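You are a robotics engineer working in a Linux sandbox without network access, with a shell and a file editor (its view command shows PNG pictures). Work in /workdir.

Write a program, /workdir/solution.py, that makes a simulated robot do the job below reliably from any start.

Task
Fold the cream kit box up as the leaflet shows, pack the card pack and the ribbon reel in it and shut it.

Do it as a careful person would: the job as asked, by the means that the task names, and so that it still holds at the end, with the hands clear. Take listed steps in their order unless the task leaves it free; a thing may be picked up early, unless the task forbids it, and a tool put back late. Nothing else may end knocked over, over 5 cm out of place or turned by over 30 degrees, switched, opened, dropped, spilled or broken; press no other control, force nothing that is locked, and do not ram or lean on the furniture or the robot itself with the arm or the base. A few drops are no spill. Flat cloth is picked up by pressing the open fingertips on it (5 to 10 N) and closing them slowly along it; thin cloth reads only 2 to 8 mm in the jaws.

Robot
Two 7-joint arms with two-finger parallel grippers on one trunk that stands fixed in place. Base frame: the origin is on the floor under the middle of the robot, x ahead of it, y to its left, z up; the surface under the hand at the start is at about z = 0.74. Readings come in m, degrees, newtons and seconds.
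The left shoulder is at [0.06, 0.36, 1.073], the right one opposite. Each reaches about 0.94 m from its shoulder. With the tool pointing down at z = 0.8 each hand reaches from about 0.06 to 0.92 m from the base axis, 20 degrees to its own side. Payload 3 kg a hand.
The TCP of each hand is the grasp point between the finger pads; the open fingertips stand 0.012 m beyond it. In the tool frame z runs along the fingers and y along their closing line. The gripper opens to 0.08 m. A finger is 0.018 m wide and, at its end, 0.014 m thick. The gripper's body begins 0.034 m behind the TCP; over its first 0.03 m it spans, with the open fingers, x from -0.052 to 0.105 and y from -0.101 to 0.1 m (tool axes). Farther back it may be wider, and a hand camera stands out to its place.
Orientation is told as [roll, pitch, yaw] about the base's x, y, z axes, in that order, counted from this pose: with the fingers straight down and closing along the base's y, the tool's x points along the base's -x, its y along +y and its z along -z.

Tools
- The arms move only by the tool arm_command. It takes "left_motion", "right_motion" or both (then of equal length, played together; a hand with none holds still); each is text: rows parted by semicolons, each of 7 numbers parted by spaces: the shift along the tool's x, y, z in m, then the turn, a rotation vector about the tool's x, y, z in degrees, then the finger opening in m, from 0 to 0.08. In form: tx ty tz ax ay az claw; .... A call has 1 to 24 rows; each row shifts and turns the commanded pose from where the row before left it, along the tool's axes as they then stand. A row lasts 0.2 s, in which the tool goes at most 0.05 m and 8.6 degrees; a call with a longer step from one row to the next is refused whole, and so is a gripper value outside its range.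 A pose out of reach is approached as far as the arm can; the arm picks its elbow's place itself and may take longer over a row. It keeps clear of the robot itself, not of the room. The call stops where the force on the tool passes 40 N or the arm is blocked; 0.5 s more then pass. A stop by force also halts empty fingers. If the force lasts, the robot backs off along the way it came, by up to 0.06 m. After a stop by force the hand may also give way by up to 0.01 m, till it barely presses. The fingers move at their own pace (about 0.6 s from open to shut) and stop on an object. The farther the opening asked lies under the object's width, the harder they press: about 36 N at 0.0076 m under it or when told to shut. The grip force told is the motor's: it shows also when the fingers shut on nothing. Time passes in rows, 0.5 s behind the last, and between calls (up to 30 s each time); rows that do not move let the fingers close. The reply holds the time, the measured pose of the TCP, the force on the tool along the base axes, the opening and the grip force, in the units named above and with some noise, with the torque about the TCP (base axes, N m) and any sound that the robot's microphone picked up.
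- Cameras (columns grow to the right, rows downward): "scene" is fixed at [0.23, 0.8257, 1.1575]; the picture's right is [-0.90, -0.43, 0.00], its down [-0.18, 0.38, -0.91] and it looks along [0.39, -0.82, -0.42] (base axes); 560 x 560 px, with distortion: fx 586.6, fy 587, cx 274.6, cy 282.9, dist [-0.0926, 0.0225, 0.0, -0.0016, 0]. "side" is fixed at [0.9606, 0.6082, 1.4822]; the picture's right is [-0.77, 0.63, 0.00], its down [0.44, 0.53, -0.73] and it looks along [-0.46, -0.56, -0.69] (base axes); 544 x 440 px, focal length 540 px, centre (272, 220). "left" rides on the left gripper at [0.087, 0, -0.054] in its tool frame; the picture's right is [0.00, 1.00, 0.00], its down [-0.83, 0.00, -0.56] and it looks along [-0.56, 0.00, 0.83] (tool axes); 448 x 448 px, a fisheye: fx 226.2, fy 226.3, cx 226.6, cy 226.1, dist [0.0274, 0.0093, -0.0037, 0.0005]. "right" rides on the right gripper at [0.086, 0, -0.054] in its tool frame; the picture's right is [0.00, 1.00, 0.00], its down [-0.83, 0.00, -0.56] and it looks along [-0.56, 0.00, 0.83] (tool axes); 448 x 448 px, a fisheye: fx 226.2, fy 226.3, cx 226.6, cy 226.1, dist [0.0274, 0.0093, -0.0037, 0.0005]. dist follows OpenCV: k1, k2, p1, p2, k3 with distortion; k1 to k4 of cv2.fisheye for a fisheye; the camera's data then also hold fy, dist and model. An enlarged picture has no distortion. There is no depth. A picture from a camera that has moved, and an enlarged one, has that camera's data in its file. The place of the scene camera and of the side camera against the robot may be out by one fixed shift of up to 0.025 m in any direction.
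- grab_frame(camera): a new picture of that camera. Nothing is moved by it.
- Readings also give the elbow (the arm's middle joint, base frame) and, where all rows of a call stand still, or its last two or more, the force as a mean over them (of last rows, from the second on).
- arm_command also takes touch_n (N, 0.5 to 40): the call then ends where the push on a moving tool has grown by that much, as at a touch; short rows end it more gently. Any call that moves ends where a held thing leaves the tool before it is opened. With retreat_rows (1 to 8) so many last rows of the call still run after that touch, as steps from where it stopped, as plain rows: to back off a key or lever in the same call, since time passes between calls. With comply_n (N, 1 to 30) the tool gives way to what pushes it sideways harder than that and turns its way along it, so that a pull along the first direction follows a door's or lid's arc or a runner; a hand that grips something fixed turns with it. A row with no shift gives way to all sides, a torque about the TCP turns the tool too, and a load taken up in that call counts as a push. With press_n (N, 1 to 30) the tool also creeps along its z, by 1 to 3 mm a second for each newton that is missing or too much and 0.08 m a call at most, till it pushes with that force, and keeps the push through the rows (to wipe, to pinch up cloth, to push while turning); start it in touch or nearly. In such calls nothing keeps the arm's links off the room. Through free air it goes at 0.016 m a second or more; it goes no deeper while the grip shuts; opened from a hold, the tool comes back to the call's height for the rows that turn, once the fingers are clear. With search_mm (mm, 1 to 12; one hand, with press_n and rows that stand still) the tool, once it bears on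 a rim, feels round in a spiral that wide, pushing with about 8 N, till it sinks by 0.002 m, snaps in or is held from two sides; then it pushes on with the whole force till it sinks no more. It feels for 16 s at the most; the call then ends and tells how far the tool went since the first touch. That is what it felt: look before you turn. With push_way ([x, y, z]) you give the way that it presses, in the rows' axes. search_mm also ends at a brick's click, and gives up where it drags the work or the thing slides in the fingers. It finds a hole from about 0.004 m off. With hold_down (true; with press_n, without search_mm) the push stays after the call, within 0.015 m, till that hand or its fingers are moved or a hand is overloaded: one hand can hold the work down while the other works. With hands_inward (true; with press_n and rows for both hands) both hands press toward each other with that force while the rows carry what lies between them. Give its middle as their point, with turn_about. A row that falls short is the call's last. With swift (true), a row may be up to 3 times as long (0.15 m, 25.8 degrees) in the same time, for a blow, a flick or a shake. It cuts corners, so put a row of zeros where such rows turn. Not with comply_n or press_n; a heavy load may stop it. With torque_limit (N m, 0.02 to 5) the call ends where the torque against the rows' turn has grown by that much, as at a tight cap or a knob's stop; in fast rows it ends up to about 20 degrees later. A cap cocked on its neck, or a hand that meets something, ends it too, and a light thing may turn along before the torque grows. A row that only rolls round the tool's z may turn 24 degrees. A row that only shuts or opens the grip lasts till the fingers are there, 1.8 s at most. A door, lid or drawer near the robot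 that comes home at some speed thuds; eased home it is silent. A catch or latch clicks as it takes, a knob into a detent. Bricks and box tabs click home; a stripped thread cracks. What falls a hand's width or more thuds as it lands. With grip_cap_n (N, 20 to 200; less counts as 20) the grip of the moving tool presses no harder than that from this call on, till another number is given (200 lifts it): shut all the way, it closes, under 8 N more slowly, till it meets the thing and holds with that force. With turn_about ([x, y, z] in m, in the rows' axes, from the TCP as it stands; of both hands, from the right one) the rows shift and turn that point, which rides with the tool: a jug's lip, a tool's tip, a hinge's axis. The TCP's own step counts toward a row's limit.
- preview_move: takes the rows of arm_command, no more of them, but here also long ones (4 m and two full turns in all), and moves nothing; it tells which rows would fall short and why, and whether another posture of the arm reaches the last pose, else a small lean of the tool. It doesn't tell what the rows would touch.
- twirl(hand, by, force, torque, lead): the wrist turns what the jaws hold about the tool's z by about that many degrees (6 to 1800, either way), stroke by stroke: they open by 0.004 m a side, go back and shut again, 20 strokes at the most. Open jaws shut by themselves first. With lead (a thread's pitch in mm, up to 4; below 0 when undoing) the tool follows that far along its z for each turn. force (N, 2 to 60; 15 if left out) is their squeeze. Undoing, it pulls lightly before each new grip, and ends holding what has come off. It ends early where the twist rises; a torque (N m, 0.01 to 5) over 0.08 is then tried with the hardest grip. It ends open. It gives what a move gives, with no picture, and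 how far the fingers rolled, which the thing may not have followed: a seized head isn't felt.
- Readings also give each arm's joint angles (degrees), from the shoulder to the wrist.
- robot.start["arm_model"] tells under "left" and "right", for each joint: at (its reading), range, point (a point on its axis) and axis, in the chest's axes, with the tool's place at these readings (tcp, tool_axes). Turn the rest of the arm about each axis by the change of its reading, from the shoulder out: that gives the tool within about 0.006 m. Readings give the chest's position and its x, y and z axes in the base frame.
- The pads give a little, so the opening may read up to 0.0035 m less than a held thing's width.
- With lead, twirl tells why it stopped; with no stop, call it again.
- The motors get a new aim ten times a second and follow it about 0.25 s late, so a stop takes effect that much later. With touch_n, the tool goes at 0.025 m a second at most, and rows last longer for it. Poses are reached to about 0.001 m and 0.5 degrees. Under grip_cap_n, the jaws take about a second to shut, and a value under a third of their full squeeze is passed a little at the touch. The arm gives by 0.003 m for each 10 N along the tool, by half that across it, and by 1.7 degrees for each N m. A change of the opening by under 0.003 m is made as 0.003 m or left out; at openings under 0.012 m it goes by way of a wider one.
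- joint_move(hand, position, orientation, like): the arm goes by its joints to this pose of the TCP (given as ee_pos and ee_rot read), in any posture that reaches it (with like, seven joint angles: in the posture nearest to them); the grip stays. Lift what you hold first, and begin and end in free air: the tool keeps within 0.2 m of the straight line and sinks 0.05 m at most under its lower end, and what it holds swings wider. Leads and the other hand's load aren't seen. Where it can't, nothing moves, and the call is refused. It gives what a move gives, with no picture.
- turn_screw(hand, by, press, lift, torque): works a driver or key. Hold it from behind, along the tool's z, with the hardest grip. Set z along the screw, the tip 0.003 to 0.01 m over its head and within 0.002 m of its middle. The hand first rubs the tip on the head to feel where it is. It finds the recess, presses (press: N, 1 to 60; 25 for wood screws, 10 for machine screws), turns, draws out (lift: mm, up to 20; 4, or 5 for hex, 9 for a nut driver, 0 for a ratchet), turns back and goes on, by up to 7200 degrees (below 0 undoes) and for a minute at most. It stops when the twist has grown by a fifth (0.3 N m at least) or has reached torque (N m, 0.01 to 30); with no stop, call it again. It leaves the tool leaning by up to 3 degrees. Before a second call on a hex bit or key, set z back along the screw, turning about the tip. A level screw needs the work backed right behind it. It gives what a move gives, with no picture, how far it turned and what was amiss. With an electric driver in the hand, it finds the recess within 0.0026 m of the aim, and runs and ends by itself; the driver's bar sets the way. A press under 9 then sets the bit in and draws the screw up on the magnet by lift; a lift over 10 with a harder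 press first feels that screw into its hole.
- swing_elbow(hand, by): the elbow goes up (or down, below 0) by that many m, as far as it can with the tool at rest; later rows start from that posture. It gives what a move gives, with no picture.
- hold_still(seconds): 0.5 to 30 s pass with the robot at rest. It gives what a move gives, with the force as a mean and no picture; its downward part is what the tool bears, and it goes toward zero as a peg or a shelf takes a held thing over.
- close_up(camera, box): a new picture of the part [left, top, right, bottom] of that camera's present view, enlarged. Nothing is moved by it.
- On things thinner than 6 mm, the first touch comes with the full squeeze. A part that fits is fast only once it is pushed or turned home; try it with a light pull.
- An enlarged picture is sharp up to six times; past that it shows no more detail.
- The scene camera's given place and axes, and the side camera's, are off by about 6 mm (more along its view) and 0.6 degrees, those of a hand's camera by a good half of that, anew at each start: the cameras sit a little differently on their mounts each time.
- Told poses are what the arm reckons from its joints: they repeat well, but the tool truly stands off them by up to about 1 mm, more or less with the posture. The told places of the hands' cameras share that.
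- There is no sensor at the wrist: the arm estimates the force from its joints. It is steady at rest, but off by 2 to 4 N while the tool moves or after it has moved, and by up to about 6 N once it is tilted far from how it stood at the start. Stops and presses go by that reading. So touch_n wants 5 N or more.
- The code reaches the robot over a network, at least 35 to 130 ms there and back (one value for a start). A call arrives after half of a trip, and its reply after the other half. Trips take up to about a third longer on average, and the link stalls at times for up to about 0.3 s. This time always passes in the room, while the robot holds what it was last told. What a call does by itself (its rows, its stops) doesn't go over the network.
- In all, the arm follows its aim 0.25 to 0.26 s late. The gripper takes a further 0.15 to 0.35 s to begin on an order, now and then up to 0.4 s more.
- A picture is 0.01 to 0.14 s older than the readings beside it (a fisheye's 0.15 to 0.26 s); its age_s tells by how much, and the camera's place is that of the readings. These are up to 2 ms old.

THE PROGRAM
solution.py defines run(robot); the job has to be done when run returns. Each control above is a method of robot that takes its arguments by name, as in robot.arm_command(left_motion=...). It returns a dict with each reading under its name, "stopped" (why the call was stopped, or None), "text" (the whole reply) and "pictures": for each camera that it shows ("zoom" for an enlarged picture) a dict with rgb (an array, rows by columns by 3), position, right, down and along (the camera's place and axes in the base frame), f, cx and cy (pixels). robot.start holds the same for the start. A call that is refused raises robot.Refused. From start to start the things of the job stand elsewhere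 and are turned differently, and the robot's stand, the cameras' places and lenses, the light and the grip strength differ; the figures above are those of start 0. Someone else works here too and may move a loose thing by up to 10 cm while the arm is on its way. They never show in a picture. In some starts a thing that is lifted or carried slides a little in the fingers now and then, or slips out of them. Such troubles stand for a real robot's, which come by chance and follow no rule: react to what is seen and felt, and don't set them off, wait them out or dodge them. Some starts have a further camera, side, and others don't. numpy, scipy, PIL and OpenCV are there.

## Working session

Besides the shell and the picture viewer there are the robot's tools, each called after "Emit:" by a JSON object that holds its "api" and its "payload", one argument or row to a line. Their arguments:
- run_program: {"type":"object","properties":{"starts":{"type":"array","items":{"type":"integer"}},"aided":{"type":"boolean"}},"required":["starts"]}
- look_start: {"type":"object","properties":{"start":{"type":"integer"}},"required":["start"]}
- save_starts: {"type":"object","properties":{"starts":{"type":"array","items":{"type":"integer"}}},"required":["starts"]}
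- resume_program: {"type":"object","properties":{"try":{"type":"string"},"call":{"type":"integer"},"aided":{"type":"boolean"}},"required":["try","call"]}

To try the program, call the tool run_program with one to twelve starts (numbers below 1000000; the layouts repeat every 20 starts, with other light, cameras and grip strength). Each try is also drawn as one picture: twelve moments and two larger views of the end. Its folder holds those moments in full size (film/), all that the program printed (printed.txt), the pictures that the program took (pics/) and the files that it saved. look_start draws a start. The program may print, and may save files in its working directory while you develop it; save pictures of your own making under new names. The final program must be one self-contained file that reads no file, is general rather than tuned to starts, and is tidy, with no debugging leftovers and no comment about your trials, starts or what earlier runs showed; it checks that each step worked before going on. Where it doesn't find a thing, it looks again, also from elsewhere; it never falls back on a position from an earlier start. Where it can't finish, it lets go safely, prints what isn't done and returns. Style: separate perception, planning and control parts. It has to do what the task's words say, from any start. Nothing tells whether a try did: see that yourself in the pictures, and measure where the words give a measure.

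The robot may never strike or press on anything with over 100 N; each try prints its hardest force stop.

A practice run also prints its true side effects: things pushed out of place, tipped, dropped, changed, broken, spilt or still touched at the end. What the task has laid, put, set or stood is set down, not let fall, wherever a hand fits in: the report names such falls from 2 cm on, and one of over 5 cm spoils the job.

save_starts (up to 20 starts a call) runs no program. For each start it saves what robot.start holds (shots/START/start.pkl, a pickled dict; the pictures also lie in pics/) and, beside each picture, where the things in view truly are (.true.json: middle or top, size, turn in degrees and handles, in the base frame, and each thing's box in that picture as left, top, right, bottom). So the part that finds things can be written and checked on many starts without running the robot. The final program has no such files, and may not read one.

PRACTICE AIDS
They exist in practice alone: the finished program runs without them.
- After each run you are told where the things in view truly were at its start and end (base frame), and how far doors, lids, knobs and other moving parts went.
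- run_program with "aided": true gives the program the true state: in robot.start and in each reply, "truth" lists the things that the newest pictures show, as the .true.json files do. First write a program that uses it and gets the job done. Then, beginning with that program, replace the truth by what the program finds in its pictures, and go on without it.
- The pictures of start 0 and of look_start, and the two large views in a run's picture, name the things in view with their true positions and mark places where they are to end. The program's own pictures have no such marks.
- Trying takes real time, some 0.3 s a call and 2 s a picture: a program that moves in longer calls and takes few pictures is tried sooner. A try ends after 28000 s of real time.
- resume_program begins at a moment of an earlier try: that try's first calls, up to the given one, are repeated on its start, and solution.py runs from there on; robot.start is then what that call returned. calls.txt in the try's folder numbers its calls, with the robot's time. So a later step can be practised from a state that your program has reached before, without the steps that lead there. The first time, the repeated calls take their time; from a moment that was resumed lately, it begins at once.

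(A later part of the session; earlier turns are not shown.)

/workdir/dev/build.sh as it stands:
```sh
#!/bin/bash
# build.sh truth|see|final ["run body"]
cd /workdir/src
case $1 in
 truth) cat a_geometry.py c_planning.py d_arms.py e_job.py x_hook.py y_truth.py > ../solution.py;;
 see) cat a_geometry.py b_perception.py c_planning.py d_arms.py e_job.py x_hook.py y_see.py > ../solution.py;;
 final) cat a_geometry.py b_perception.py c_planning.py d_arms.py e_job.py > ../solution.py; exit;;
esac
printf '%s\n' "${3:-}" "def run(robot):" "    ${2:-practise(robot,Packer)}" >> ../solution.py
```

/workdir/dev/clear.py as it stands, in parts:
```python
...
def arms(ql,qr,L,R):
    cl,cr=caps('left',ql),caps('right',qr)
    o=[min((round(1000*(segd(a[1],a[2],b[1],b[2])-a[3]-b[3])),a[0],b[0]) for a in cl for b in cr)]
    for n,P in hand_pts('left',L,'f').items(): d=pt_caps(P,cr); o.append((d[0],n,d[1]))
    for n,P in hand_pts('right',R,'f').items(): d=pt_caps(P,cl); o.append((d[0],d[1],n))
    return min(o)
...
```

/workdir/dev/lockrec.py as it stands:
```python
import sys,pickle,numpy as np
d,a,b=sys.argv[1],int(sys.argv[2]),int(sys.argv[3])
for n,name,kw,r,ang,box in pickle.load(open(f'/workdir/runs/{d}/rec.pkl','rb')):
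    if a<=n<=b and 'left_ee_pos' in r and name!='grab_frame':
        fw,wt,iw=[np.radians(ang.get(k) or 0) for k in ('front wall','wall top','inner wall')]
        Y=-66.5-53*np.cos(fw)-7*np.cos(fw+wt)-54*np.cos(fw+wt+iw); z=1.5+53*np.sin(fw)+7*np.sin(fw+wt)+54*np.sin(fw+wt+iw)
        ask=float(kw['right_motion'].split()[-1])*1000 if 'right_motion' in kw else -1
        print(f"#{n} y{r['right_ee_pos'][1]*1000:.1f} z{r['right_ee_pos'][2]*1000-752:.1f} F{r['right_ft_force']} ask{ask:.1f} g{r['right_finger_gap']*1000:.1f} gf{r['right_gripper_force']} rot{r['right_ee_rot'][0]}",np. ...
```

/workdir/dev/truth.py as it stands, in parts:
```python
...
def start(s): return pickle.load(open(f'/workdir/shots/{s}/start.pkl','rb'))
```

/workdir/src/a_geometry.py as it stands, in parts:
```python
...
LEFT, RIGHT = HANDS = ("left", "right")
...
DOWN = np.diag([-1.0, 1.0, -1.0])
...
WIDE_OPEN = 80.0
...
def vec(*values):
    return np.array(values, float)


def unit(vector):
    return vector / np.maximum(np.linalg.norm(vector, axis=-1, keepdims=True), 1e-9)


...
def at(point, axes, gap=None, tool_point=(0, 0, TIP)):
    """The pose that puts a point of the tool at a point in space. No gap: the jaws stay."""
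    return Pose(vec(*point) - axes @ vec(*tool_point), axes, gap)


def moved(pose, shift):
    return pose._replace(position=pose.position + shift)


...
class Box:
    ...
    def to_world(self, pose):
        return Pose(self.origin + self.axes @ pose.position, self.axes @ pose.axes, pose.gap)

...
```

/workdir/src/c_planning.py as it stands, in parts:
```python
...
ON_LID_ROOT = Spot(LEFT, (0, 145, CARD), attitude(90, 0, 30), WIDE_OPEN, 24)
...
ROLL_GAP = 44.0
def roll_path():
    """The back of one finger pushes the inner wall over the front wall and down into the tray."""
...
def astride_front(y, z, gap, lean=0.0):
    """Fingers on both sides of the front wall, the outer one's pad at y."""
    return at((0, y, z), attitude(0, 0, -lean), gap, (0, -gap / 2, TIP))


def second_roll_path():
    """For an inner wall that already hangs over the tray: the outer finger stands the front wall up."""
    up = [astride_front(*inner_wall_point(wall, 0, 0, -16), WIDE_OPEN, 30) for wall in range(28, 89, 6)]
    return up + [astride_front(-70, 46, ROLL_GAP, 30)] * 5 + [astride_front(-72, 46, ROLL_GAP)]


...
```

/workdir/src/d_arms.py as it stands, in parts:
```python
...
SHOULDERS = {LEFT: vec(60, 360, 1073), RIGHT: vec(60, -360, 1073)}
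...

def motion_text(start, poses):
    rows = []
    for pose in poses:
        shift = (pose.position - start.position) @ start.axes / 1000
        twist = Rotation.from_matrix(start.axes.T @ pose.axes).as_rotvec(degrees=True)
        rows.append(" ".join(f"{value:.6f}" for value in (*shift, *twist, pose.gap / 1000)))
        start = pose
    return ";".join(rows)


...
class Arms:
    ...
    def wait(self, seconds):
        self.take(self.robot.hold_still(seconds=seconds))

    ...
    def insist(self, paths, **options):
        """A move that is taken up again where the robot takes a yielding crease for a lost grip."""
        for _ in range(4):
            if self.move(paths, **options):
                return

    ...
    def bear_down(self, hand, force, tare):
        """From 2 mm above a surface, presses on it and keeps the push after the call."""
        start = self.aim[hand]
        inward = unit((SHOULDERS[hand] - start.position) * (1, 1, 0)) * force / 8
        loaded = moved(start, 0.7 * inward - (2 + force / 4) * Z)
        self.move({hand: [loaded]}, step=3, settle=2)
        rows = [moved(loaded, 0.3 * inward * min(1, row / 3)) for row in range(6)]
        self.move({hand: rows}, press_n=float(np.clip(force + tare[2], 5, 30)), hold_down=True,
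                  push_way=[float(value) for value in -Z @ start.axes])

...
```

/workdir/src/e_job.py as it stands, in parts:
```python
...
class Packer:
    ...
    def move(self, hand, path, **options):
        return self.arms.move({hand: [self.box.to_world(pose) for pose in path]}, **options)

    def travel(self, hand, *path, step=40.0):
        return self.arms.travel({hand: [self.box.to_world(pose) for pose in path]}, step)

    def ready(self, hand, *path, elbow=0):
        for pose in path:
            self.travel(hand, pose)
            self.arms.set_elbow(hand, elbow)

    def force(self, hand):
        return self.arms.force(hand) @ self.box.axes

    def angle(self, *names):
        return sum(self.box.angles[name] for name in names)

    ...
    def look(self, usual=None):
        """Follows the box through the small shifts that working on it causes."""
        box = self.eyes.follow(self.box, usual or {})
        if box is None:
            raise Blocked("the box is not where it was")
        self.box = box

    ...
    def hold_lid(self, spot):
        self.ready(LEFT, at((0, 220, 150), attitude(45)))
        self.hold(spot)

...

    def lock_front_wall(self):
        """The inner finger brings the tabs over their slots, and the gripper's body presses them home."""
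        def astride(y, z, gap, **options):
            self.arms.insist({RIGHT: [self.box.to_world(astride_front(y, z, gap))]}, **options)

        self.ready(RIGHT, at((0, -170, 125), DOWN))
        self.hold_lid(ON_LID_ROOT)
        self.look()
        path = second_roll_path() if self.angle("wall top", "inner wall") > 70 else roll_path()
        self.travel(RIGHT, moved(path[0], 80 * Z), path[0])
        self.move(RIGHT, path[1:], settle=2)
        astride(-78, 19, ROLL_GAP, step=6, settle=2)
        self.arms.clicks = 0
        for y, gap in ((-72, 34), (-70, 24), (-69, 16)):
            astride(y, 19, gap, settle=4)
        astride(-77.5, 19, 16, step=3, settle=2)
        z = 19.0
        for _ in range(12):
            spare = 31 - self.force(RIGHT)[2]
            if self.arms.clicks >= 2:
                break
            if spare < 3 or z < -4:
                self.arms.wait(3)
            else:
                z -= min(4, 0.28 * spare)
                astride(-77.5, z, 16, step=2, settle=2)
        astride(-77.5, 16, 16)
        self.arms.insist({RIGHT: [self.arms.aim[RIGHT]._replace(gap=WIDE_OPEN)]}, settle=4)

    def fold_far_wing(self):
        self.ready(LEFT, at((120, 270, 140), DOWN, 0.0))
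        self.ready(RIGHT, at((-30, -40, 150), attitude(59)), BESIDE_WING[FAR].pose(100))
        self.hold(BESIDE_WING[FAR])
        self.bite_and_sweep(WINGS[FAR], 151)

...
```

Emit:
{"api": "resume_program", "payload": {
  "try": "058_start15",
  "call": 242,
  "aided": true
}}

```text
start 15: the program ran to its end; ended at 564 s after 39 calls; force stops 1, the hardest at 40 N; side effects: kitbox inner is still touched; kitbox lid is still touched; picture: runs/059_start15/film.png
truly, at the start (base frame, m): cream kit box middle [0.422, 0.168, 0.741], turned 0.0 degrees; card pack middle [0.446, -0.186, 0.756], turned -76.0 degrees; cream kit box inside top [0.422, 0.17, 0.743], turned 0.0 degrees; ribbon reel middle [0.573, -0.162, 0.756], turned -79.0 degrees; leaflet middle [0.721, 0.217, 0.873], turned -101.0 degrees; cream kit box right back ear middle [0.534, 0.261, 0.741], turned to 0.0 degrees (shut 90.0, open 0.0); cream kit box right lid wing middle [0.523, 0.352, 0.741], turned to 0.0 degrees (shut 90.0, open 0.0); cream kit box right side middle [0.535, 0.168, 0.741], turned to -0.0 degrees (shut 90.0, open 0.0); cream kit box back wall middle [0.421, 0.261, 0.741], turned to -0.0 degrees (shut 90.0, open 0.0); cream kit box lid middle [0.421, 0.349, 0.741], turned to -0.0 degrees (shut 90.0, open 0.0); cream kit box lid flap middle [0.421, 0.433, 0.741], turned to 0.0 degrees (shut 90.0, open 0.0); goods board middle [0.515, -0.173, 0.744], turned -79.0 degrees; cream kit box right front ear middle [0.535, 0.076, 0.741], turned to -0.0 degrees (shut 90.0, open 0.0); cream kit box left lid wing middle [0.319, 0.352, 0.741], turned to 0.0 degrees (shut 90.0, open 0.0); cream kit box left back ear middle [0.308, 0.26, 0.741], turned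 to 0.0 degrees (shut 90.0, open 0.0); cream kit box front wall middle [0.422, 0.075, 0.741], turned to -0.0 degrees (shut 90.0, open 0.0)
truly, at the end (base frame, m): cream kit box middle [0.415, 0.12, 0.742], turned -1.0 degrees; card pack middle [0.446, -0.186, 0.756], turned -76.0 degrees; cream kit box inside top [0.415, 0.122, 0.743], turned -1.0 degrees; ribbon reel middle [0.573, -0.162, 0.756], turned -79.0 degrees; cream kit box inner wall middle [0.414, 0.042, 0.794], turned to 74.5 degrees (shut 90.0, open 0.0); cream kit box lid middle [0.419, 0.301, 0.741], turned to 0.8 degrees (shut 90.0, open 0.0); cream kit box wall top middle [0.413, 0.017, 0.784], turned to 42.4 degrees (shut 90.0, open 0.0); cream kit box front wall middle [0.414, 0.035, 0.761], turned to 47.5 degrees (shut 90.0, open 0.0); cream kit box back wall middle [0.417, 0.213, 0.742], turned to -1.2 degrees (shut 90.0, open 0.0); cream kit box right front ear middle [0.473, 0.053, 0.77], turned to 85.8 degrees (shut 90.0, open 0.0); cream kit box left front ear middle [0.356, 0.056, 0.769], turned to 86.0 degrees (shut 90.0, open 0.0); cream kit box left lid wing middle [0.317, 0.306, 0.742], turned to 1.0 degrees (shut 90.0, open 0.0); cream kit box left back ear middle [0.358, 0.186, 0.77], turned to 85.5 degrees (shut 90.0, open 0.0); cream kit box right back ear middle [0.475, 0.184, 0.77], turned to 85.4 degrees (shut 90.0, open 0.0); cream kit box right lid wing middle [0.52, 0.302, 0.742], turned to 0.5 degrees (shut 90.0, open 0.0); cream kit box right side middle [0.503, 0.118, 0.769], turned to 87.0 degrees (shut 90.0, open 0.0)
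truly, parts that move: cream kit box right back ear turns from 90 (shut) to 0 (open) degrees: 0 at the start, -21 to 144.8 on the way, 85.4 at the end; cream kit box right lid wing turns from 90 (shut) to 0 (open) degrees: 0 at the start, 0 to 0.5 on the way, 0.5 at the end; cream kit box right side turns from 90 (shut) to 0 (open) degrees: -0 at the start, -0 to 145.5 on the way, 87 at the end; cream kit box back wall turns from 90 (shut) to 0 (open) degrees: -0 at the start, -4.4 to 0.3 on the way, -1.2 at the end; cream kit box lid turns from 90 (shut) to 0 (open) degrees: -0 at the start, -0.3 to 4.3 on the way, 0.8 at the end; cream kit box lid flap turns from 90 (shut) to 0 (open) degrees: 0 at the start, 0 to 0.6 on the way, 0.6 at the end; cream kit box right front ear turns from 90 (shut) to 0 (open) degrees: -0 at the start, -20.8 to 145.1 on the way, 85.8 at the end; cream kit box left lid wing turns from 90 (shut) to 0 (open) degrees: 0 at the start, 0 to 1 on the way, 1 at the end
```

```bash
cd /workdir && cat runs/059_start15/log.txt | cut -c1-250; python3 dev/lockrec.py 059_start15 255 290
```

```text
  #244 resume (416.6,122.9,-0.8) FW=47 WT=4 IW=28 ns=87 nfe=86 nbe=86 fs=87 ffe=86 fbe=86 
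== #244 t=488 roll the front wall in and lock its tabs
  #257 look (416.7,122.9,-0.8)  
   #266 ! stopped in row 4 (right hand): the held thing left the tool; the commanded pose is now the measured one
   #280 ! stopped in row 4 (left hand): the force on the tool passed its limit at 40 N (the readings are from after the stop); the commanded pose is now the measured one
FAIL #280 Blocked('stopped in row 4 (left hand): the force on the tool passed its limit at 40 N (the readings are from after the stop); the commanded pose is now the measured one') ['carry_out:1088', 'park:738', 'withdraw:683', 'insist:657', 'move:63
   (415.0,119.6,-1.1) FW=48 WT=40 IW=74 ns=88 nfe=86 nbe=86 fs=88 ffe=86 fbe=85 
   [9.3, 19.9, -0.2, 150.4, 81.3, 30.2, 19.6] [67.8, 28.3, -16.6, 125.9, 16.0, 28.1, 39.6] [-1.5, 1.8, 16.8] [-0.5, -0.2, 0.2]
#255 y-48.0 z125.9 F[2.3, -0.2, 1.4] ask-1.0 g79.9 gf0.0 rot0.2 [47.   4.2 27.5] tab -117.6 98.7 
#258 y-56.4 z38.7 F[2.2, 1.5, -0.1] ask44.0 g43.9 gf0.1 rot29.9 [47.   4.2 27.5] tab -117.6 98.7 
#259 y64.0 z61.6 F[0.3, -1.8, 5.5] ask44.0 g43.6 gf0.1 rot0.3 [90.5 16.8 74. ] tab -10.0 60.0 
#260 y67.4 z19.6 F[-0.9, 3.5, 2.1] ask44.0 g44.6 gf1.2 rot0.4 [ 89.9  12.8 129.2] tab -31.7 18.8 
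#261 y70.0 z19.2 F[0.3, 4.7, 0.5] ask34.0 g35.3 gf2.6 rot0.1 [ 90.2  15.  130.5] tab -34.0 16.6 
#262 y67.4 z18.5 F[2.8, 7.2, 1.7] ask24.0 g26.7 gf11.0 rot-0.1 [ 90.4  25.3 129.6] tab -40.5 11.7 
#263 y62.9 z18.7 F[-0.2, 3.8, 2.6] ask16.0 g17.8 gf6.1 rot0.1 [ 90.5  41.4 125.1] tab -49.2 7.1 
#264 y57.4 z19.1 F[0.8, 11.3, 0.4] ask16.0 g17.2 gf4.2 rot0.2 [ 90.6  50.5 124.3] tab -56.2 5.1 
#265 y56.0 z15.6 F[-0.3, 9.0, 1.9] ask16.0 g16.8 gf3.4 rot0.2 [ 90.6  54.4 122.6] tab -57.9 4.6 
#266 y55.7 z13.0 F[0.9, 5.1, 2.7] ask16.0 g16.2 gf1.8 rot0.3 [ 90.5  56.4 121.1] tab -58.3 4.4 
#267 y55.4 z12.9 F[0.8, 7.3, 5.6] ask16.0 g16.5 gf2.2 rot0.0 [ 90.5  56.9 121.1] tab -58.7 4.3 
#268 y55.5 z12.7 F[-1.5, 5.2, 14.4] ask16.0 g16.2 gf1.1 rot0.2 [ 90.5  57.9 120.1] tab -58.7 4.2 
#269 y55.9 z11.8 F[-3.7, 2.7, 21.6] ask16.0 g15.8 gf0.2 rot0.3 [ 90.   69.3 109.2] tab -58.5 3.0 
#270 y56.1 z11.7 F[-4.9, 1.0, 27.1] ask16.0 g15.8 gf0.0 rot0.4 [ 89.9  69.6 108.8] tab -58.4 3.0 
#271 y56.1 z11.7 F[-5.7, 1.9, 29.4] ask16.0 g15.8 gf0.1 rot0.5 [ 89.8  69.7 108.7] tab -58.4 3.0 
#272 y56.1 z11.7 F[-5.4, 2.0, 29.2] ask-1.0 g15.8 gf0.3 rot0.5 [ 89.8  69.6 108.7] tab -58.3 3.0 
#273 y56.1 z11.7 F[-5.0, 2.0, 29.1] ask-1.0 g15.8 gf0.3 rot0.5 [ 89.8  69.6 108.7] tab -58.3 3.0 
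#274 y56.3 z11.7 F[-4.7, 2.1, 29.0] ask-1.0 g15.8 gf0.5 rot0.5 [ 89.8  69.6 108.7] tab -58.3 3.0 
#275 y56.4 z11.7 F[-4.4, 2.2, 28.9] ask-1.0 g15.8 gf0.3 rot0.5 [ 89.8  69.6 108.6] tab -58.2 3.0 
#276 y56.4 z11.7 F[-4.3, 2.3, 28.9] ask-1.0 g15.8 gf0.4 rot0.5 [ 89.8  69.6 108.6] tab -58.2 3.0 
#277 y56.4 z11.7 F[-4.0, 2.4, 28.8] ask-1.0 g15.8 gf0.4 rot0.5 [ 89.8  69.6 108.6] tab -58.2 3.0 
#278 y54.9 z16.2 F[3.5, 8.3, -0.5] ask16.0 g16.8 gf3.7 rot-0.2 [ 90.   68.5 111.4] tab -59.9 3.1 
#279 y54.9 z15.9 F[1.2, 2.3, 1.4] ask80.0 g79.9 gf0.0 rot-0.2 [84.8 45.6 88.9] tab -25.0 25.4 
#280 y58.9 z51.4 F[-0.5, -0.2, 0.2] ask80.0 g79.9 gf0.1 rot-0.5 [48.2 40.1 74.5] tab -50.4 64.0 
```

```bash
cd /workdir && python3 - <<'E'
p='src/e_job.py'; s=open(p).read()
a=s.index('    def lock_front_wall'); b=s.index('    def fold_far_wing')
s=s[:a]+'''    def astride(self, y, z, gap, step=40.0, settle=4):
        self.arms.insist({RIGHT: [self.box.to_world(astride_front(y, z, gap))]}, step=step, settle=settle)

    def press_tabs(self, gap):
        """A light pinch keeps the tabs over their slots while the gripper's body presses them home."""
        y = -64.5 - gap / 2
        self.astride(y, 18, gap)
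        self.arms.wait(4)
        if self.arms.reading[RIGHT + "_gripper_force"] < 12:
            z = 18.0
            while z > -4 and self.arms.clicks < 2 and self.force(RIGHT)[2] < 28:
                z -= min(4, 0.28 * (32 - self.force(RIGHT)[2]))
                self.astride(y, z, gap, step=2, settle=2)
            for opening in (gap, gap, gap + 5, gap + 5):
                if self.arms.clicks < 2:
                    self.astride(-64.5 - opening / 2, z, opening, settle=14)
        self.astride(-71.5, 18, 14)

    def lock_front_wall(self):
        self.ready(RIGHT, at((0, -170, 125), DOWN))
        self.hold_lid(ON_LID_ROOT)
        self.look()
        path = second_roll_path() if self.angle("wall top", "inner wall") > 70 else roll_path()
        self.travel(RIGHT, moved(path[0], 80 * Z), path[0])
        self.move(RIGHT, path[1:], settle=2)
        self.astride(-78, 19, ROLL_GAP, step=6, settle=2)
        self.arms.clicks = 0
        for y, gap in ((-72, 34), (-70, 24), (-69, 17), (-69.5, 12.5)):
            self.astride(y, 19, gap)
        for gap in (8.6, 8.9, 8.2, 8.6):
            if self.arms.clicks < 2:
                self.press_tabs(gap)
        self.astride(-104, 18, WIDE_OPEN)
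        self.astride(-80, 18, WIDE_OPEN, step=10, settle=0)

'''+s[b:]
open(p,'w').write(s)
E
dev/build.sh truth "practise(robot,Packer,first='roll',last='roll',n=242,prepare=from_truth)"
```

```text
(no output)
```

Emit:
{"api": "resume_program", "payload": {
  "try": "058_start15",
  "call": 242,
  "aided": true
}}

```text
start 15: the program ran to its end; ended at 727 s after 117 calls; force stops 0; side effects: none; picture: runs/060_start15/film.png
truly, at the start (base frame, m): cream kit box middle [0.422, 0.168, 0.741], turned 0.0 degrees; card pack middle [0.446, -0.186, 0.756], turned -76.0 degrees; cream kit box inside top [0.422, 0.17, 0.743], turned 0.0 degrees; ribbon reel middle [0.573, -0.162, 0.756], turned -79.0 degrees; leaflet middle [0.721, 0.217, 0.873], turned -101.0 degrees; cream kit box right back ear middle [0.534, 0.261, 0.741], turned to 0.0 degrees (shut 90.0, open 0.0); cream kit box right lid wing middle [0.523, 0.352, 0.741], turned to 0.0 degrees (shut 90.0, open 0.0); cream kit box right side middle [0.535, 0.168, 0.741], turned to -0.0 degrees (shut 90.0, open 0.0); cream kit box back wall middle [0.421, 0.261, 0.741], turned to -0.0 degrees (shut 90.0, open 0.0); cream kit box lid middle [0.421, 0.349, 0.741], turned to -0.0 degrees (shut 90.0, open 0.0); cream kit box lid flap middle [0.421, 0.433, 0.741], turned to 0.0 degrees (shut 90.0, open 0.0); goods board middle [0.515, -0.173, 0.744], turned -79.0 degrees; cream kit box right front ear middle [0.535, 0.076, 0.741], turned to -0.0 degrees (shut 90.0, open 0.0); cream kit box left lid wing middle [0.319, 0.352, 0.741], turned to 0.0 degrees (shut 90.0, open 0.0); cream kit box left back ear middle [0.308, 0.26, 0.741], turned to 0.0 degrees (shut 90.0, open 0.0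); cream kit box front wall middle [0.422, 0.075, 0.741], turned to -0.0 degrees (shut 90.0, open 0.0)
truly, at the end (base frame, m): cream kit box middle [0.416, 0.124, 0.742], turned -1.0 degrees; card pack middle [0.446, -0.186, 0.756], turned -76.0 degrees; cream kit box inside top [0.416, 0.126, 0.743], turned -1.0 degrees; ribbon reel middle [0.573, -0.162, 0.756], turned -79.0 degrees; cream kit box wall top middle [0.415, 0.06, 0.795], turned to 79.6 degrees (shut 90.0, open 0.0); cream kit box front wall middle [0.415, 0.057, 0.768], turned to 89.6 degrees (shut 90.0, open 0.0); cream kit box inner wall middle [0.415, 0.064, 0.77], turned to 99.5 degrees (shut 90.0, open 0.0); cream kit box left front ear middle [0.357, 0.061, 0.769], turned to 89.6 degrees (shut 90.0, open 0.0); cream kit box right front ear middle [0.473, 0.06, 0.769], turned to 89.6 degrees (shut 90.0, open 0.0); cream kit box left side middle [0.329, 0.125, 0.768], turned to 88.8 degrees (shut 90.0, open 0.0); cream kit box right side middle [0.503, 0.123, 0.768], turned to 88.8 degrees (shut 90.0, open 0.0); cream kit box lid flap middle [0.418, 0.389, 0.742], turned to 0.1 degrees (shut 90.0, open 0.0); cream kit box lid middle [0.418, 0.305, 0.741], turned to 0.5 degrees (shut 90.0, open 0.0); cream kit box left back ear middle [0.359, 0.19, 0.769], turned to 85.4 degrees (shut 90.0, open 0.0); cream kit box right back ear middle [0.474, 0.189, 0.769], turned to 85.3 degrees (shut 90.0, open 0.0); cream kit box right lid wing middle [0.519, 0.307, 0.742], turned to 0.4 degrees (shut 90.0, open 0.0)
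truly, parts that move: cream kit box right back ear turns from 90 (shut) to 0 (open) degrees: 0 at the start, 0 to 85.6 on the way, 85.3 at the end; cream kit box right lid wing turns from 90 (shut) to 0 (open) degrees: 0 at the start, 0 to 0.4 on the way, 0.4 at the end; cream kit box right side turns from 90 (shut) to 0 (open) degrees: -0 at the start, -0 to 88.8 on the way, 88.8 at the end; cream kit box back wall turns from 90 (shut) to 0 (open) degrees: -0 at the start, -4.3 to 1.2 on the way, -0.6 at the end; cream kit box lid turns from 90 (shut) to 0 (open) degrees: -0 at the start, -0.2 to 4.1 on the way, 0.5 at the end; cream kit box lid flap turns from 90 (shut) to 0 (open) degrees: 0 at the start, 0 to 0.1 on the way, 0.1 at the end; cream kit box right front ear turns from 90 (shut) to 0 (open) degrees: -0 at the start, -0 to 90.1 on the way, 89.6 at the end; cream kit box left lid wing turns from 90 (shut) to 0 (open) degrees: 0 at the start, 0 to 1.2 on the way, 1.1 at the end
```

```bash
cd /workdir && cat runs/060_start15/log.txt | cut -c1-250; python3 dev/lockrec.py 060_start15 260 330
```

```text
  #244 resume (416.6,122.9,-0.8) FW=47 WT=4 IW=28 ns=87 nfe=86 nbe=86 fs=87 ffe=86 fbe=86 
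== #244 t=488 roll the front wall in and lock its tabs
  #257 look (416.7,123.1,-0.8)  
   #278 ! stopped in row 4 (right hand): the held thing left the tool; the commanded pose is now the measured one
  #318 PARK (416.4,123.2,-0.7) FW=52 WT=38 IW=74 
== #318 t=650 roll the front wall in and lock its tabs
  #329 look (416.0,123.5,-0.7)  
   #339 ! stopped in row 1 (right hand): the held thing left the tool; the commanded pose is now the measured one
   #340 ! stopped in row 4 (right hand): the held thing left the tool; the commanded pose is now the measured one
   #345 ! heard: click, click
  #359 PARK (415.6,124.2,-0.6) FW=90 WT=80 IW=100 ns=89 nfe=90 fs=89 ffe=90 
== #359 end (415.6,124.2,-0.6) FW=90 WT=80 IW=100 ns=89 nfe=90 nbe=85 fs=89 ffe=90 fbe=85
#260 y67.6 z19.6 F[-0.5, 3.9, 2.3] ask44.0 g44.6 gf1.7 rot0.2 [ 89.9  12.8 129.2] tab -31.7 18.8 
#261 y69.6 z18.7 F[-0.2, 5.5, 0.7] ask34.0 g35.3 gf2.6 rot0.3 [ 90.2  14.7 131.4] tab -34.6 16.3 
#262 y67.6 z18.0 F[1.1, 7.4, 2.0] ask24.0 g27.4 gf12.0 rot-0.1 [ 90.4  23.4 130.6] tab -40.0 12.2 
#263 y63.5 z18.1 F[-0.4, 3.5, 2.7] ask17.0 g18.8 gf7.1 rot-0.1 [ 90.5  39.  126.2] tab -48.2 7.6 
#264 y61.1 z18.8 F[-1.0, 5.1, 2.4] ask12.5 g13.9 gf6.1 rot-0.1 [ 90.5  48.  124. ] tab -53.7 5.6 
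#265 y59.4 z18.0 F[1.0, 2.6, 2.5] ask8.6 g10.2 gf6.2 rot-0.1 [ 90.5  56.2 121.2] tab -58.2 4.4 
#266 y59.2 z18.0 F[1.0, 1.6, 2.3] ask-1.0 g9.9 gf4.6 rot-0.2 [ 90.5  57.5 120.4] tab -58.6 4.2 
#267 y58.8 z14.3 F[0.9, 1.0, 2.0] ask8.6 g9.9 gf4.4 rot-0.1 [ 90.5  58.2 120.1] tab -58.9 4.1 
#268 y58.8 z12.9 F[-0.7, -0.4, 8.9] ask8.6 g9.9 gf5.0 rot-0.1 [ 90.5  58.5 119.8] tab -58.9 4.1 
#269 y58.8 z12.7 F[-3.5, -3.7, 18.0] ask8.6 g9.9 gf5.1 rot0.0 [ 90.4  59.  119.2] tab -58.8 4.1 
#270 y59.2 z12.0 F[-6.2, -6.5, 27.5] ask8.6 g10.6 gf7.4 rot-0.1 [ 90.4  65.5 112.2] tab -57.9 3.4 
#271 y59.3 z12.0 F[-4.0, -6.0, 27.5] ask8.6 g10.6 gf7.5 rot-0.1 [ 90.3  66.3 111.5] tab -58.0 3.3 
#272 y59.3 z11.7 F[-5.4, -7.7, 32.3] ask8.6 g10.9 gf7.6 rot0.0 [ 90.1  69.1 108.7] tab -57.9 3.0 
#273 y59.4 z11.6 F[-5.3, -7.3, 31.5] ask8.6 g10.9 gf7.1 rot0.1 [ 90.1  69.3 108.5] tab -57.9 3.0 
#274 y59.5 z11.6 F[-4.7, -7.1, 31.4] ask8.6 g10.9 gf7.7 rot0.2 [ 90.1  69.4 108.5] tab -58.0 3.0 
#275 y59.0 z12.4 F[0.6, 3.4, 2.2] ask13.6 g13.5 gf1.2 rot0.2 [ 89.9  64.3 112.2] tab -56.9 3.7 
#276 y59.0 z12.4 F[0.4, 3.2, 2.3] ask13.6 g13.5 gf1.0 rot0.2 [ 89.9  64.3 112.2] tab -56.9 3.7 
#277 y58.8 z17.6 F[1.2, 3.2, -0.3] ask14.0 g13.5 gf1.1 rot0.1 [ 90.   63.5 113.6] tab -57.5 3.7 
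#278 y59.2 z17.2 F[1.7, 3.2, -1.1] ask8.9 g8.9 gf30.2 rot-0.1 [ 90.3  63.6 116.2] tab -60.0 3.6 
#279 y59.2 z17.4 F[1.9, 3.6, -1.5] ask8.9 g8.9 gf30.4 rot-0.2 [ 90.3  63.5 116.2] tab -59.9 3.6 
#280 y59.3 z17.6 F[0.8, 4.0, -1.7] ask-1.0 g8.9 gf30.3 rot-0.2 [ 90.3  63.  116.7] tab -60.0 3.6 
#281 y59.3 z17.7 F[0.6, 3.3, -0.1] ask14.0 g14.2 gf0.7 rot0.1 [ 90.2  58.7 117. ] tab -56.5 4.3 
#282 y59.3 z17.6 F[1.4, 4.6, 0.3] ask8.2 g9.6 gf3.6 rot0.0 [ 90.5  59.6 119.3] tab -59.4 4.0 
#283 y59.3 z17.6 F[1.3, 4.7, 0.3] ask-1.0 g9.6 gf3.8 rot0.0 [ 90.5  59.9 119.2] tab -59.6 4.0 
#284 y58.8 z13.8 F[0.9, 2.8, 0.4] ask8.2 g9.2 gf2.9 rot0.1 [ 90.5  60.2 119.1] tab -59.7 3.9 
#285 y58.9 z12.8 F[-0.6, 0.3, 6.6] ask8.2 g9.2 gf2.9 rot0.2 [ 90.4  60.7 118.6] tab -59.7 3.9 
#286 y59.1 z12.3 F[-3.2, -2.4, 15.3] ask8.2 g9.6 gf4.2 rot0.2 [ 90.3  65.  114.1] tab -59.3 3.4 
#287 y59.1 z11.7 F[-5.6, -5.0, 23.2] ask8.2 g10.2 gf5.1 rot0.2 [ 90.2  68.9 109.8] tab -58.7 3.0 
#288 y59.1 z11.7 F[-7.2, -4.8, 28.1] ask8.2 g10.2 gf5.8 rot0.3 [ 90.1  69.  109.7] tab -58.7 3.0 
#289 y59.2 z11.7 F[-6.7, -4.7, 28.0] ask8.2 g10.2 gf6.0 rot0.4 [ 90.1  69.  109.6] tab -58.6 3.0 
#290 y59.3 z11.7 F[-6.0, -4.6, 27.8] ask8.2 g10.2 gf6.0 rot0.4 [ 90.1  69.  109.6] tab -58.6 3.0 
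#291 y59.0 z12.2 F[1.7, 4.1, 0.8] ask13.2 g13.9 gf0.5 rot0.4 [ 89.9  64.5 111.9] tab -56.8 3.6 
#292 y59.0 z12.2 F[1.5, 3.9, 0.9] ask13.2 g13.9 gf1.1 rot0.4 [ 89.9  64.4 112. ] tab -56.8 3.6 
#293 y59.2 z17.5 F[-0.2, 3.0, 0.0] ask14.0 g13.9 gf0.8 rot0.3 [ 90.   63.4 113.5] tab -57.3 3.7 
#294 y59.4 z17.8 F[1.1, 4.9, -0.2] ask8.6 g9.9 gf1.8 rot0.0 [ 90.3  63.5 116.2] tab -59.9 3.6 
#295 y59.4 z17.8 F[1.1, 4.9, -0.2] ask-1.0 g9.9 gf2.0 rot0.0 [ 90.3  63.4 116.3] tab -59.9 3.6 
#296 y59.1 z13.3 F[1.6, 1.9, 1.3] ask8.6 g8.9 gf30.0 rot0.1 [ 90.3  62.7 117. ] tab -60.0 3.7 
#297 y59.1 z13.1 F[0.3, -0.4, 7.8] ask8.6 g8.9 gf29.9 rot0.1 [ 90.3  62.6 117.1] tab -60.0 3.7 
#298 y59.1 z13.1 F[-2.2, -3.8, 17.7] ask8.6 g8.9 gf30.2 rot0.2 [ 90.4  62.6 117.1] tab -60.0 3.7 
#299 y59.2 z13.0 F[-5.0, -7.1, 27.6] ask8.6 g8.9 gf29.9 rot0.3 [ 90.4  62.6 117.1] tab -60.0 3.7 
#300 y59.2 z12.9 F[-6.1, -8.1, 30.6] ask8.6 g8.9 gf30.2 rot0.3 [ 90.4  62.6 117.1] tab -60.0 3.7 
#301 y59.2 z12.9 F[-4.5, -6.9, 29.1] ask8.6 g8.9 gf29.7 rot0.3 [ 90.4  62.7 117. ] tab -60.0 3.7 
#302 y59.3 z12.6 F[-4.9, -7.4, 28.7] ask8.6 g8.9 gf29.9 rot0.3 [ 90.4  62.8 116.9] tab -60.0 3.7 
#303 y59.4 z12.8 F[1.8, 2.7, 0.7] ask13.6 g14.2 gf0.4 rot0.3 [ 90.1  59.7 116.1] tab -56.5 4.2 
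#304 y59.4 z12.8 F[1.6, 2.8, 0.8] ask13.6 g14.2 gf0.7 rot0.3 [ 90.1  59.7 116.1] tab -56.5 4.2 
#305 y59.0 z17.6 F[1.9, 2.0, -0.2] ask14.0 g14.2 gf1.2 rot0.2 [ 90.3  59.3 117.5] tab -57.5 4.1 
#306 y58.7 z17.7 F[1.2, 0.8, 0.2] ask80.0 g79.9 gf0.0 rot0.2 [52.3 38.1 75.2] tab -46.6 63.9 
#307 y82.8 z18.2 F[0.9, 0.1, 0.3] ask80.0 g79.9 gf0.3 rot0.0 [71.3 38.2 74.8] tab -27.3 54.3 
#308 y83.5 z102.9 F[0.3, 1.1, 1.7] ask80.0 g79.9 gf0.0 rot0.1 [52.1 38.2 74.1] tab -47.0 64.8 
#309 y83.7 z102.4 F[-0.1, 1.6, 1.3] ask-1.0 g79.9 gf0.1 rot0.1 [52.1 38.2 74.1] tab -47.0 64.8 
#310 y41.0 z159.6 F[-0.1, 2.4, 0.7] ask80.0 g79.9 gf0.1 rot0.1 [52.1 38.2 74.1] tab -47.0 64.8 
#311 y41.0 z159.5 F[0.1, 1.9, 0.5] ask-1.0 g79.9 gf0.1 rot0.1 [52.1 38.2 74.1] tab -47.0 64.8 
#312 y41.0 z159.7 F[0.6, 3.1, 0.6] ask-1.0 g79.9 gf0.1 rot0.1 [52.1 38.2 74.1] tab -47.0 64.8 
#313 y41.4 z159.4 F[0.4, 2.5, 1.2] ask-1.0 g79.9 gf0.0 rot0.1 [52.1 38.2 74.1] tab -47.0 64.8 
#314 y12.5 z160.6 F[0.5, 2.8, -0.7] ask80.0 g79.9 gf0.2 rot0.2 [52.1 38.2 74.1] tab -47.0 64.8 
#315 y12.4 z160.5 F[0.6, 2.8, -0.8] ask-1.0 g79.9 gf0.0 rot0.2 [52.1 38.2 74.1] tab -47.0 64.8 
#316 y12.4 z160.6 F[0.6, 2.6, -0.6] ask-1.0 g79.9 gf0.1 rot0.2 [52.1 38.2 74.1] tab -47.0 64.8 
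#319 y-46.4 z125.3 F[0.2, 2.3, 1.0] ask80.0 g79.9 gf0.1 rot-0.2 [52.1 38.2 74.1] tab -47.0 64.8 
#320 y-46.5 z125.3 F[0.1, 2.6, 0.5] ask-1.0 g79.9 gf0.0 rot-0.2 [52.1 38.2 74.1] tab -47.0 64.8 
#321 y-46.3 z125.2 F[0.4, 2.8, 0.7] ask-1.0 g79.9 gf0.1 rot-0.2 [52.1 38.2 74.1] tab -47.0 64.8 
#322 y-46.4 z125.3 F[0.8, 2.4, 1.2] ask-1.0 g79.9 gf0.1 rot-0.2 [52.1 38.2 74.1] tab -47.0 64.8 
#323 y-46.5 z125.3 F[0.2, 1.7, 1.5] ask-1.0 g79.9 gf0.1 rot-0.2 [52.1 38.2 74.1] tab -47.0 64.8 
#324 y-46.5 z125.3 F[-0.2, 1.8, 1.5] ask-1.0 g79.9 gf0.1 rot-0.2 [52.1 38.2 74.1] tab -47.0 64.8 
#325 y-46.5 z125.2 F[0.1, 1.8, 1.6] ask-1.0 g79.9 gf0.2 rot-0.2 [52.1 38.2 74.1] tab -47.0 64.8 
#326 y-46.7 z125.3 F[0.0, 1.7, 1.7] ask-1.0 g79.9 gf0.0 rot-0.2 [52.  38.2 74.1] tab -47.1 64.9 
#327 y-46.7 z125.4 F[-0.1, 1.7, 1.6] ask-1.0 g79.9 gf0.0 rot-0.2 [52.  38.2 74.1] tab -47.1 64.9 
#330 y45.4 z39.0 F[2.2, 1.7, 0.1] ask80.0 g79.9 gf0.1 rot30.3 [52.  38.2 74.1] tab -47.1 64.9 
```

```bash
cd /workdir && python3 dev/lockrec.py 060_start15 330 350
```

```text
#330 y45.4 z39.0 F[2.2, 1.7, 0.1] ask80.0 g79.9 gf0.1 rot30.3 [52.  38.2 74.1] tab -47.1 64.9 
#331 y73.6 z45.6 F[-0.4, 0.1, 0.4] ask44.0 g44.2 gf0.8 rot-0.1 [84.7 41.  79.2] tab -18.3 37.2 
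#332 y67.6 z19.1 F[-1.1, 2.2, 1.8] ask44.0 g44.2 gf0.3 rot0.0 [87.6 48.1 98.8] tab -32.4 15.4 
#333 y68.7 z19.4 F[-0.7, 2.4, 0.7] ask34.0 g34.3 gf0.9 rot0.0 [ 88.   48.2 102.3] tab -35.1 13.3 
#334 y66.1 z19.2 F[-1.8, 3.4, 0.5] ask24.0 g24.8 gf1.6 rot0.1 [ 88.9  49.8 109.1] tab -41.9 9.1 
#335 y63.5 z19.1 F[-0.5, 3.0, 0.5] ask17.0 g17.2 gf0.6 rot0.1 [ 89.6  52.6 115.1] tab -49.5 6.1 
#336 y61.3 z18.9 F[-1.1, 3.6, 0.8] ask12.5 g12.5 gf0.9 rot-0.3 [ 90.3  55.3 119.3] tab -55.6 4.7 
#337 y60.3 z18.3 F[-0.2, 5.6, 1.0] ask8.6 g9.6 gf2.6 rot-0.3 [ 90.5  58.6 119.9] tab -59.1 4.1 
#338 y60.0 z18.2 F[-0.4, 4.9, 0.3] ask-1.0 g9.2 gf1.2 rot-0.3 [ 90.5  60.3 119.2] tab -59.9 3.9 
#339 y59.8 z17.4 F[0.7, 3.4, 0.9] ask8.6 g8.9 gf19.3 rot-0.1 [ 90.5  60.4 119.1] tab -59.9 3.9 
#340 y60.0 z14.6 F[0.7, 1.7, 2.9] ask8.6 g8.9 gf29.5 rot0.0 [ 90.5  60.5 119. ] tab -59.9 3.9 
#341 y59.9 z14.5 F[-0.1, 3.7, 3.3] ask8.6 g9.2 gf3.1 rot0.1 [ 90.4  60.8 118.7] tab -59.9 3.9 
#342 y59.8 z12.7 F[-1.3, 2.2, 8.0] ask8.6 g9.2 gf2.3 rot0.3 [ 90.4  61.3 118.3] tab -60.0 3.8 
#343 y59.8 z12.3 F[-3.7, -0.7, 15.4] ask8.6 g9.2 gf3.5 rot0.3 [ 90.3  64.  115.6] tab -59.8 3.5 
#344 y59.9 z11.1 F[-6.4, -3.2, 23.7] ask8.6 g9.9 gf5.4 rot0.3 [ 89.7  75.9 103.4] tab -59.1 2.2 
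#345 y60.0 z10.6 F[-7.8, -4.5, 27.1] ask8.6 g10.2 gf5.7 rot0.3 [89.6 81.1 98.2] tab -58.9 1.6 click, click
#346 y58.7 z18.2 F[0.1, 1.0, 0.6] ask14.0 g14.2 gf0.1 rot0.2 [89.6 79.6 99.5] tab -58.8 1.8 
#347 y59.1 z18.3 F[1.4, 1.3, 0.7] ask80.0 g79.9 gf0.2 rot0.3 [89.6 79.6 99.5] tab -58.8 1.8 
#348 y83.6 z17.8 F[1.8, 1.2, 0.4] ask80.0 g79.9 gf0.1 rot0.2 [89.6 79.6 99.5] tab -58.8 1.8 
#349 y82.8 z103.4 F[0.0, 1.1, 0.1] ask80.0 g79.9 gf0.0 rot0.3 [89.6 79.6 99.5] tab -58.8 1.8 
#350 y83.3 z103.0 F[-0.3, 1.7, 0.4] ask-1.0 g79.9 gf0.1 rot0.3 [89.6 79.6 99.5] tab -58.8 1.8 
```

```bash
cd /workdir && python3 - <<'E'
p='src/e_job.py'; s=open(p).read()
a=s.index('    def press_tabs'); b=s.index('    def fold_far_wing')
s=s[:a]+'''    def press_tabs(self, tare):
        """A pinch sets the creases. Then the inner finger keeps the tabs over their slots
        while the gripper's body presses them home."""
        self.astride(-68, 18, 7)
        self.arms.wait(6)
        self.astride(-70.5, 18, 12)
        pose = astride_front(-72.5, 15, 12)
        inward = toward_shoulder(RIGHT, self.box.origin) @ self.box.axes
        for _ in range(14):
            self.arms.insist({RIGHT: [self.box.to_world(pose)]}, settle=3)
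            if self.arms.clicks >= 2:
                break
            missing = vec(0, 7, 29) - (self.force(RIGHT) - tare)
            shift = np.clip(-missing * (0.08, 0.15, 0.28), (-0.7, -0.7, -2.2), 0.7)
            pose = moved(pose, shift - 0.4 * shift[2] * inward * (missing[2] < 25))
        self.astride(-71.5, 18, 14)

    def lock_front_wall(self):
        self.ready(RIGHT, at((0, -170, 125), DOWN))
        tare = self.force(RIGHT)
        self.hold_lid(ON_LID_ROOT)
        self.look()
        path = second_roll_path() if self.angle("wall top", "inner wall") > 70 else roll_path()
        self.travel(RIGHT, moved(path[0], 80 * Z), path[0])
        self.move(RIGHT, path[1:], settle=2)
        self.astride(-78, 19, ROLL_GAP, step=6, settle=2)
        self.arms.clicks = 0
        for y, gap in ((-72, 34), (-70, 24), (-69, 17), (-69.5, 12.5)):
            self.astride(y, 19, gap)
        for _ in range(3):
            if self.arms.clicks < 2:
                self.press_tabs(tare)
        self.astride(-104, 18, WIDE_OPEN)
        self.astride(-80, 18, WIDE_OPEN, step=10, settle=0)

'''+s[b:]
open(p,'w').write(s)
p='src/d_arms.py'; s=open(p).read()
s=s.replace('''def motion_text(''','''def toward_shoulder(hand, position):
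    """The level direction against which an arm gives way when it presses down."""
    return unit((SHOULDERS[hand] - position) * (1, 1, 0))


def motion_text(''')
s=s.replace("inward = unit((SHOULDERS[hand] - start.position) * (1, 1, 0)) * force / 8","inward = toward_shoulder(hand, start.position) * force / 8")
open(p,'w').write(s)
E
dev/build.sh truth "practise(robot,Packer,first='roll',last='roll',n=242,prepare=from_truth)"
```

```text
(no output)
```

Emit:
{"api": "resume_program", "payload": {
  "try": "058_start15",
  "call": 242,
  "aided": true
}}

```text
start 15: the program ran to its end; ended at 572 s after 48 calls; force stops 0; side effects: none; picture: runs/061_start15/film.png
truly, at the start (base frame, m): cream kit box middle [0.422, 0.168, 0.741], turned 0.0 degrees; card pack middle [0.446, -0.186, 0.756], turned -76.0 degrees; cream kit box inside top [0.422, 0.17, 0.743], turned 0.0 degrees; ribbon reel middle [0.573, -0.162, 0.756], turned -79.0 degrees; leaflet middle [0.721, 0.217, 0.873], turned -101.0 degrees; cream kit box right back ear middle [0.534, 0.261, 0.741], turned to 0.0 degrees (shut 90.0, open 0.0); cream kit box right lid wing middle [0.523, 0.352, 0.741], turned to 0.0 degrees (shut 90.0, open 0.0); cream kit box right side middle [0.535, 0.168, 0.741], turned to -0.0 degrees (shut 90.0, open 0.0); cream kit box back wall middle [0.421, 0.261, 0.741], turned to -0.0 degrees (shut 90.0, open 0.0); cream kit box lid middle [0.421, 0.349, 0.741], turned to -0.0 degrees (shut 90.0, open 0.0); cream kit box lid flap middle [0.421, 0.433, 0.741], turned to 0.0 degrees (shut 90.0, open 0.0); goods board middle [0.515, -0.173, 0.744], turned -79.0 degrees; cream kit box right front ear middle [0.535, 0.076, 0.741], turned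 to -0.0 degrees (shut 90.0, open 0.0); cream kit box left lid wing middle [0.319, 0.352, 0.741], turned to 0.0 degrees (shut 90.0, open 0.0); cream kit box left back ear middle [0.308, 0.26, 0.741], turned to 0.0 degrees (shut 90.0, open 0.0); cream kit box front wall middle [0.422, 0.075, 0.741], turned to -0.0 degrees (shut 90.0, open 0.0)
truly, at the end (base frame, m): cream kit box middle [0.416, 0.124, 0.742], turned -1.0 degrees; card pack middle [0.446, -0.186, 0.756], turned -76.0 degrees; cream kit box inside top [0.416, 0.125, 0.743], turned -1.0 degrees; ribbon reel middle [0.573, -0.162, 0.756], turned -79.0 degrees; cream kit box wall top middle [0.415, 0.06, 0.795], turned to 79.6 degrees (shut 90.0, open 0.0); cream kit box front wall middle [0.415, 0.057, 0.768], turned to 89.6 degrees (shut 90.0, open 0.0); cream kit box inner wall middle [0.415, 0.064, 0.77], turned to 99.5 degrees (shut 90.0, open 0.0); cream kit box right front ear middle [0.473, 0.059, 0.769], turned to 89.6 degrees (shut 90.0, open 0.0); cream kit box left front ear middle [0.357, 0.061, 0.769], turned to 89.6 degrees (shut 90.0, open 0.0); cream kit box right side middle [0.503, 0.122, 0.768], turned to 88.8 degrees (shut 90.0, open 0.0); cream kit box left side middle [0.329, 0.125, 0.768], turned to 88.8 degrees (shut 90.0, open 0.0); cream kit box lid flap middle [0.42, 0.388, 0.742], turned to 0.1 degrees (shut 90.0, open 0.0); cream kit box lid middle [0.419, 0.305, 0.742], turned to 0.0 degrees (shut 90.0, open 0.0); cream kit box right back ear middle [0.475, 0.188, 0.769], turned to 85.5 degrees (shut 90.0, open 0.0); cream kit box left back ear middle [0.359, 0.19, 0.769], turned to 85.7 degrees (shut 90.0, open 0.0); cream kit box right lid wing middle [0.52, 0.306,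 0.742], turned to 0.3 degrees (shut 90.0, open 0.0)
truly, parts that move: cream kit box right back ear turns from 90 (shut) to 0 (open) degrees: 0 at the start, 0 to 85.6 on the way, 85.5 at the end; cream kit box right lid wing turns from 90 (shut) to 0 (open) degrees: 0 at the start, 0 to 0.3 on the way, 0.3 at the end; cream kit box right side turns from 90 (shut) to 0 (open) degrees: -0 at the start, -0 to 88.8 on the way, 88.8 at the end; cream kit box back wall turns from 90 (shut) to 0 (open) degrees: -0 at the start, -4 to 0.1 on the way, -0 at the end; cream kit box lid turns from 90 (shut) to 0 (open) degrees: -0 at the start, -0.2 to 4 on the way, 0 at the end; cream kit box lid flap turns from 90 (shut) to 0 (open) degrees: 0 at the start, 0 to 0.1 on the way, 0.1 at the end; cream kit box right front ear turns from 90 (shut) to 0 (open) degrees: -0 at the start, -0 to 90.1 on the way, 89.6 at the end; cream kit box left lid wing turns from 90 (shut) to 0 (open) degrees: 0 at the start, 0 to 0.3 on the way, 0.3 at the end
```

```bash
cd /workdir && cat runs/061_start15/log.txt | cut -c1-250; python3 dev/lockrec.py 061_start15 263 300 | head -32
```

```text
  #244 resume (416.6,122.9,-0.8) FW=47 WT=4 IW=28 ns=87 nfe=86 nbe=86 fs=87 ffe=86 fbe=86 
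== #244 t=488 roll the front wall in and lock its tabs
  #257 look (416.7,123.1,-0.8)  
   #276 ! heard: click, click
  #290 PARK (416.2,123.6,-0.9) FW=90 WT=80 IW=100 ns=89 nfe=90 fs=89 ffe=90 
== #290 end (416.2,123.6,-0.9) FW=90 WT=80 IW=100 ns=89 nfe=90 nbe=86 fs=89 ffe=90 fbe=86
#263 y64.2 z18.8 F[0.8, 4.9, 2.0] ask17.0 g18.5 gf5.1 rot0.3 [ 90.5  39.2 126. ] tab -48.2 7.6 
#264 y61.8 z18.9 F[-0.9, 6.1, 1.9] ask12.5 g13.5 gf5.3 rot-0.1 [ 90.5  49.  123.7] tab -54.3 5.4 
#265 y59.9 z17.8 F[0.6, 6.3, 2.5] ask7.0 g9.6 gf11.0 rot-0.1 [ 90.5  56.7 121.8] tab -59.2 4.3 
#266 y59.7 z17.6 F[0.5, 6.0, 2.5] ask-1.0 g9.2 gf10.0 rot-0.1 [ 90.5  59.4 120. ] tab -59.9 4.0 
#267 y59.9 z17.3 F[1.2, 3.7, 1.8] ask12.0 g12.5 gf1.0 rot-0.4 [ 90.4  56.4 120.1] tab -57.4 4.4 
#268 y58.4 z15.4 F[1.7, 5.9, 1.3] ask12.0 g12.9 gf2.6 rot0.2 [ 90.5  57.3 121.1] tab -59.1 4.2 
#269 y57.7 z13.1 F[-0.3, 5.7, 2.6] ask12.0 g12.5 gf2.0 rot0.2 [ 90.5  58.1 120.8] tab -59.5 4.1 
#270 y57.6 z12.9 F[1.2, 6.4, 5.6] ask12.0 g12.5 gf2.0 rot0.3 [ 90.5  58.7 120.4] tab -59.6 4.1 
#271 y57.7 z12.7 F[-0.3, 5.0, 10.3] ask12.0 g12.5 gf0.7 rot0.4 [ 90.5  59.3 119.8] tab -59.6 4.0 
#272 y57.7 z12.6 F[0.6, 6.6, 13.9] ask12.0 g12.5 gf1.5 rot0.4 [ 90.5  59.9 119.3] tab -59.7 4.0 
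#273 y57.6 z12.6 F[1.6, 8.7, 16.8] ask12.0 g12.5 gf1.0 rot0.5 [ 90.4  61.1 118.4] tab -59.9 3.8 
#274 y57.4 z12.3 F[3.1, 10.8, 20.4] ask12.0 g12.5 gf1.8 rot0.6 [ 90.2  64.9 114.9] tab -60.0 3.4 
#275 y57.4 z11.2 F[1.7, 9.9, 23.7] ask12.0 g12.2 gf0.8 rot0.5 [ 89.8  75.7 104.6] tab -60.0 2.3 
#276 y57.5 z10.7 F[3.7, 10.6, 25.6] ask12.0 g12.2 gf0.4 rot0.6 [89.6 81.  99.4] tab -60.0 1.6 click, click
#277 y59.2 z17.6 F[0.3, 4.8, 0.7] ask14.0 g12.5 gf2.0 rot0.1 [89.6 79.7 99.5] tab -58.9 1.8 
#278 y58.8 z18.4 F[0.3, 1.8, 1.7] ask80.0 g79.5 gf0.0 rot0.1 [89.6 79.6 99.5] tab -58.8 1.8 
#279 y83.1 z18.2 F[0.1, 1.7, 1.5] ask80.0 g79.5 gf0.1 rot0.0 [89.6 79.6 99.5] tab -58.8 1.8 
#280 y83.3 z103.3 F[0.4, 0.3, 0.1] ask80.0 g79.5 gf0.0 rot0.1 [89.6 79.6 99.5] tab -58.8 1.8 
#281 y83.2 z102.7 F[0.1, 1.1, -0.7] ask-1.0 g79.5 gf0.1 rot0.1 [89.6 79.6 99.5] tab -58.8 1.8 
#282 y41.4 z159.2 F[0.4, 2.6, 0.2] ask80.0 g79.5 gf0.1 rot0.1 [89.6 79.6 99.5] tab -58.8 1.8 
#283 y41.5 z159.1 F[0.4, 2.8, -0.2] ask-1.0 g79.5 gf0.0 rot0.1 [89.6 79.6 99.5] tab -58.8 1.8 
#284 y41.2 z159.1 F[0.9, 2.0, 0.0] ask-1.0 g79.5 gf0.0 rot0.1 [89.6 79.6 99.5] tab -58.8 1.8 
#285 y42.0 z159.1 F[1.2, 2.0, -0.4] ask-1.0 g79.5 gf0.0 rot0.0 [89.6 79.6 99.5] tab -58.8 1.8 
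#286 y13.2 z160.4 F[1.2, 2.4, 0.5] ask80.0 g79.5 gf0.1 rot0.1 [89.6 79.6 99.5] tab -58.8 1.8 
#287 y12.8 z160.4 F[0.7, 2.4, 0.3] ask-1.0 g79.5 gf0.0 rot0.1 [89.6 79.6 99.5] tab -58.8 1.8 
#288 y12.8 z160.4 F[1.2, 1.8, 0.6] ask-1.0 g79.5 gf0.0 rot0.1 [89.6 79.6 99.5] tab -58.8 1.8 
```

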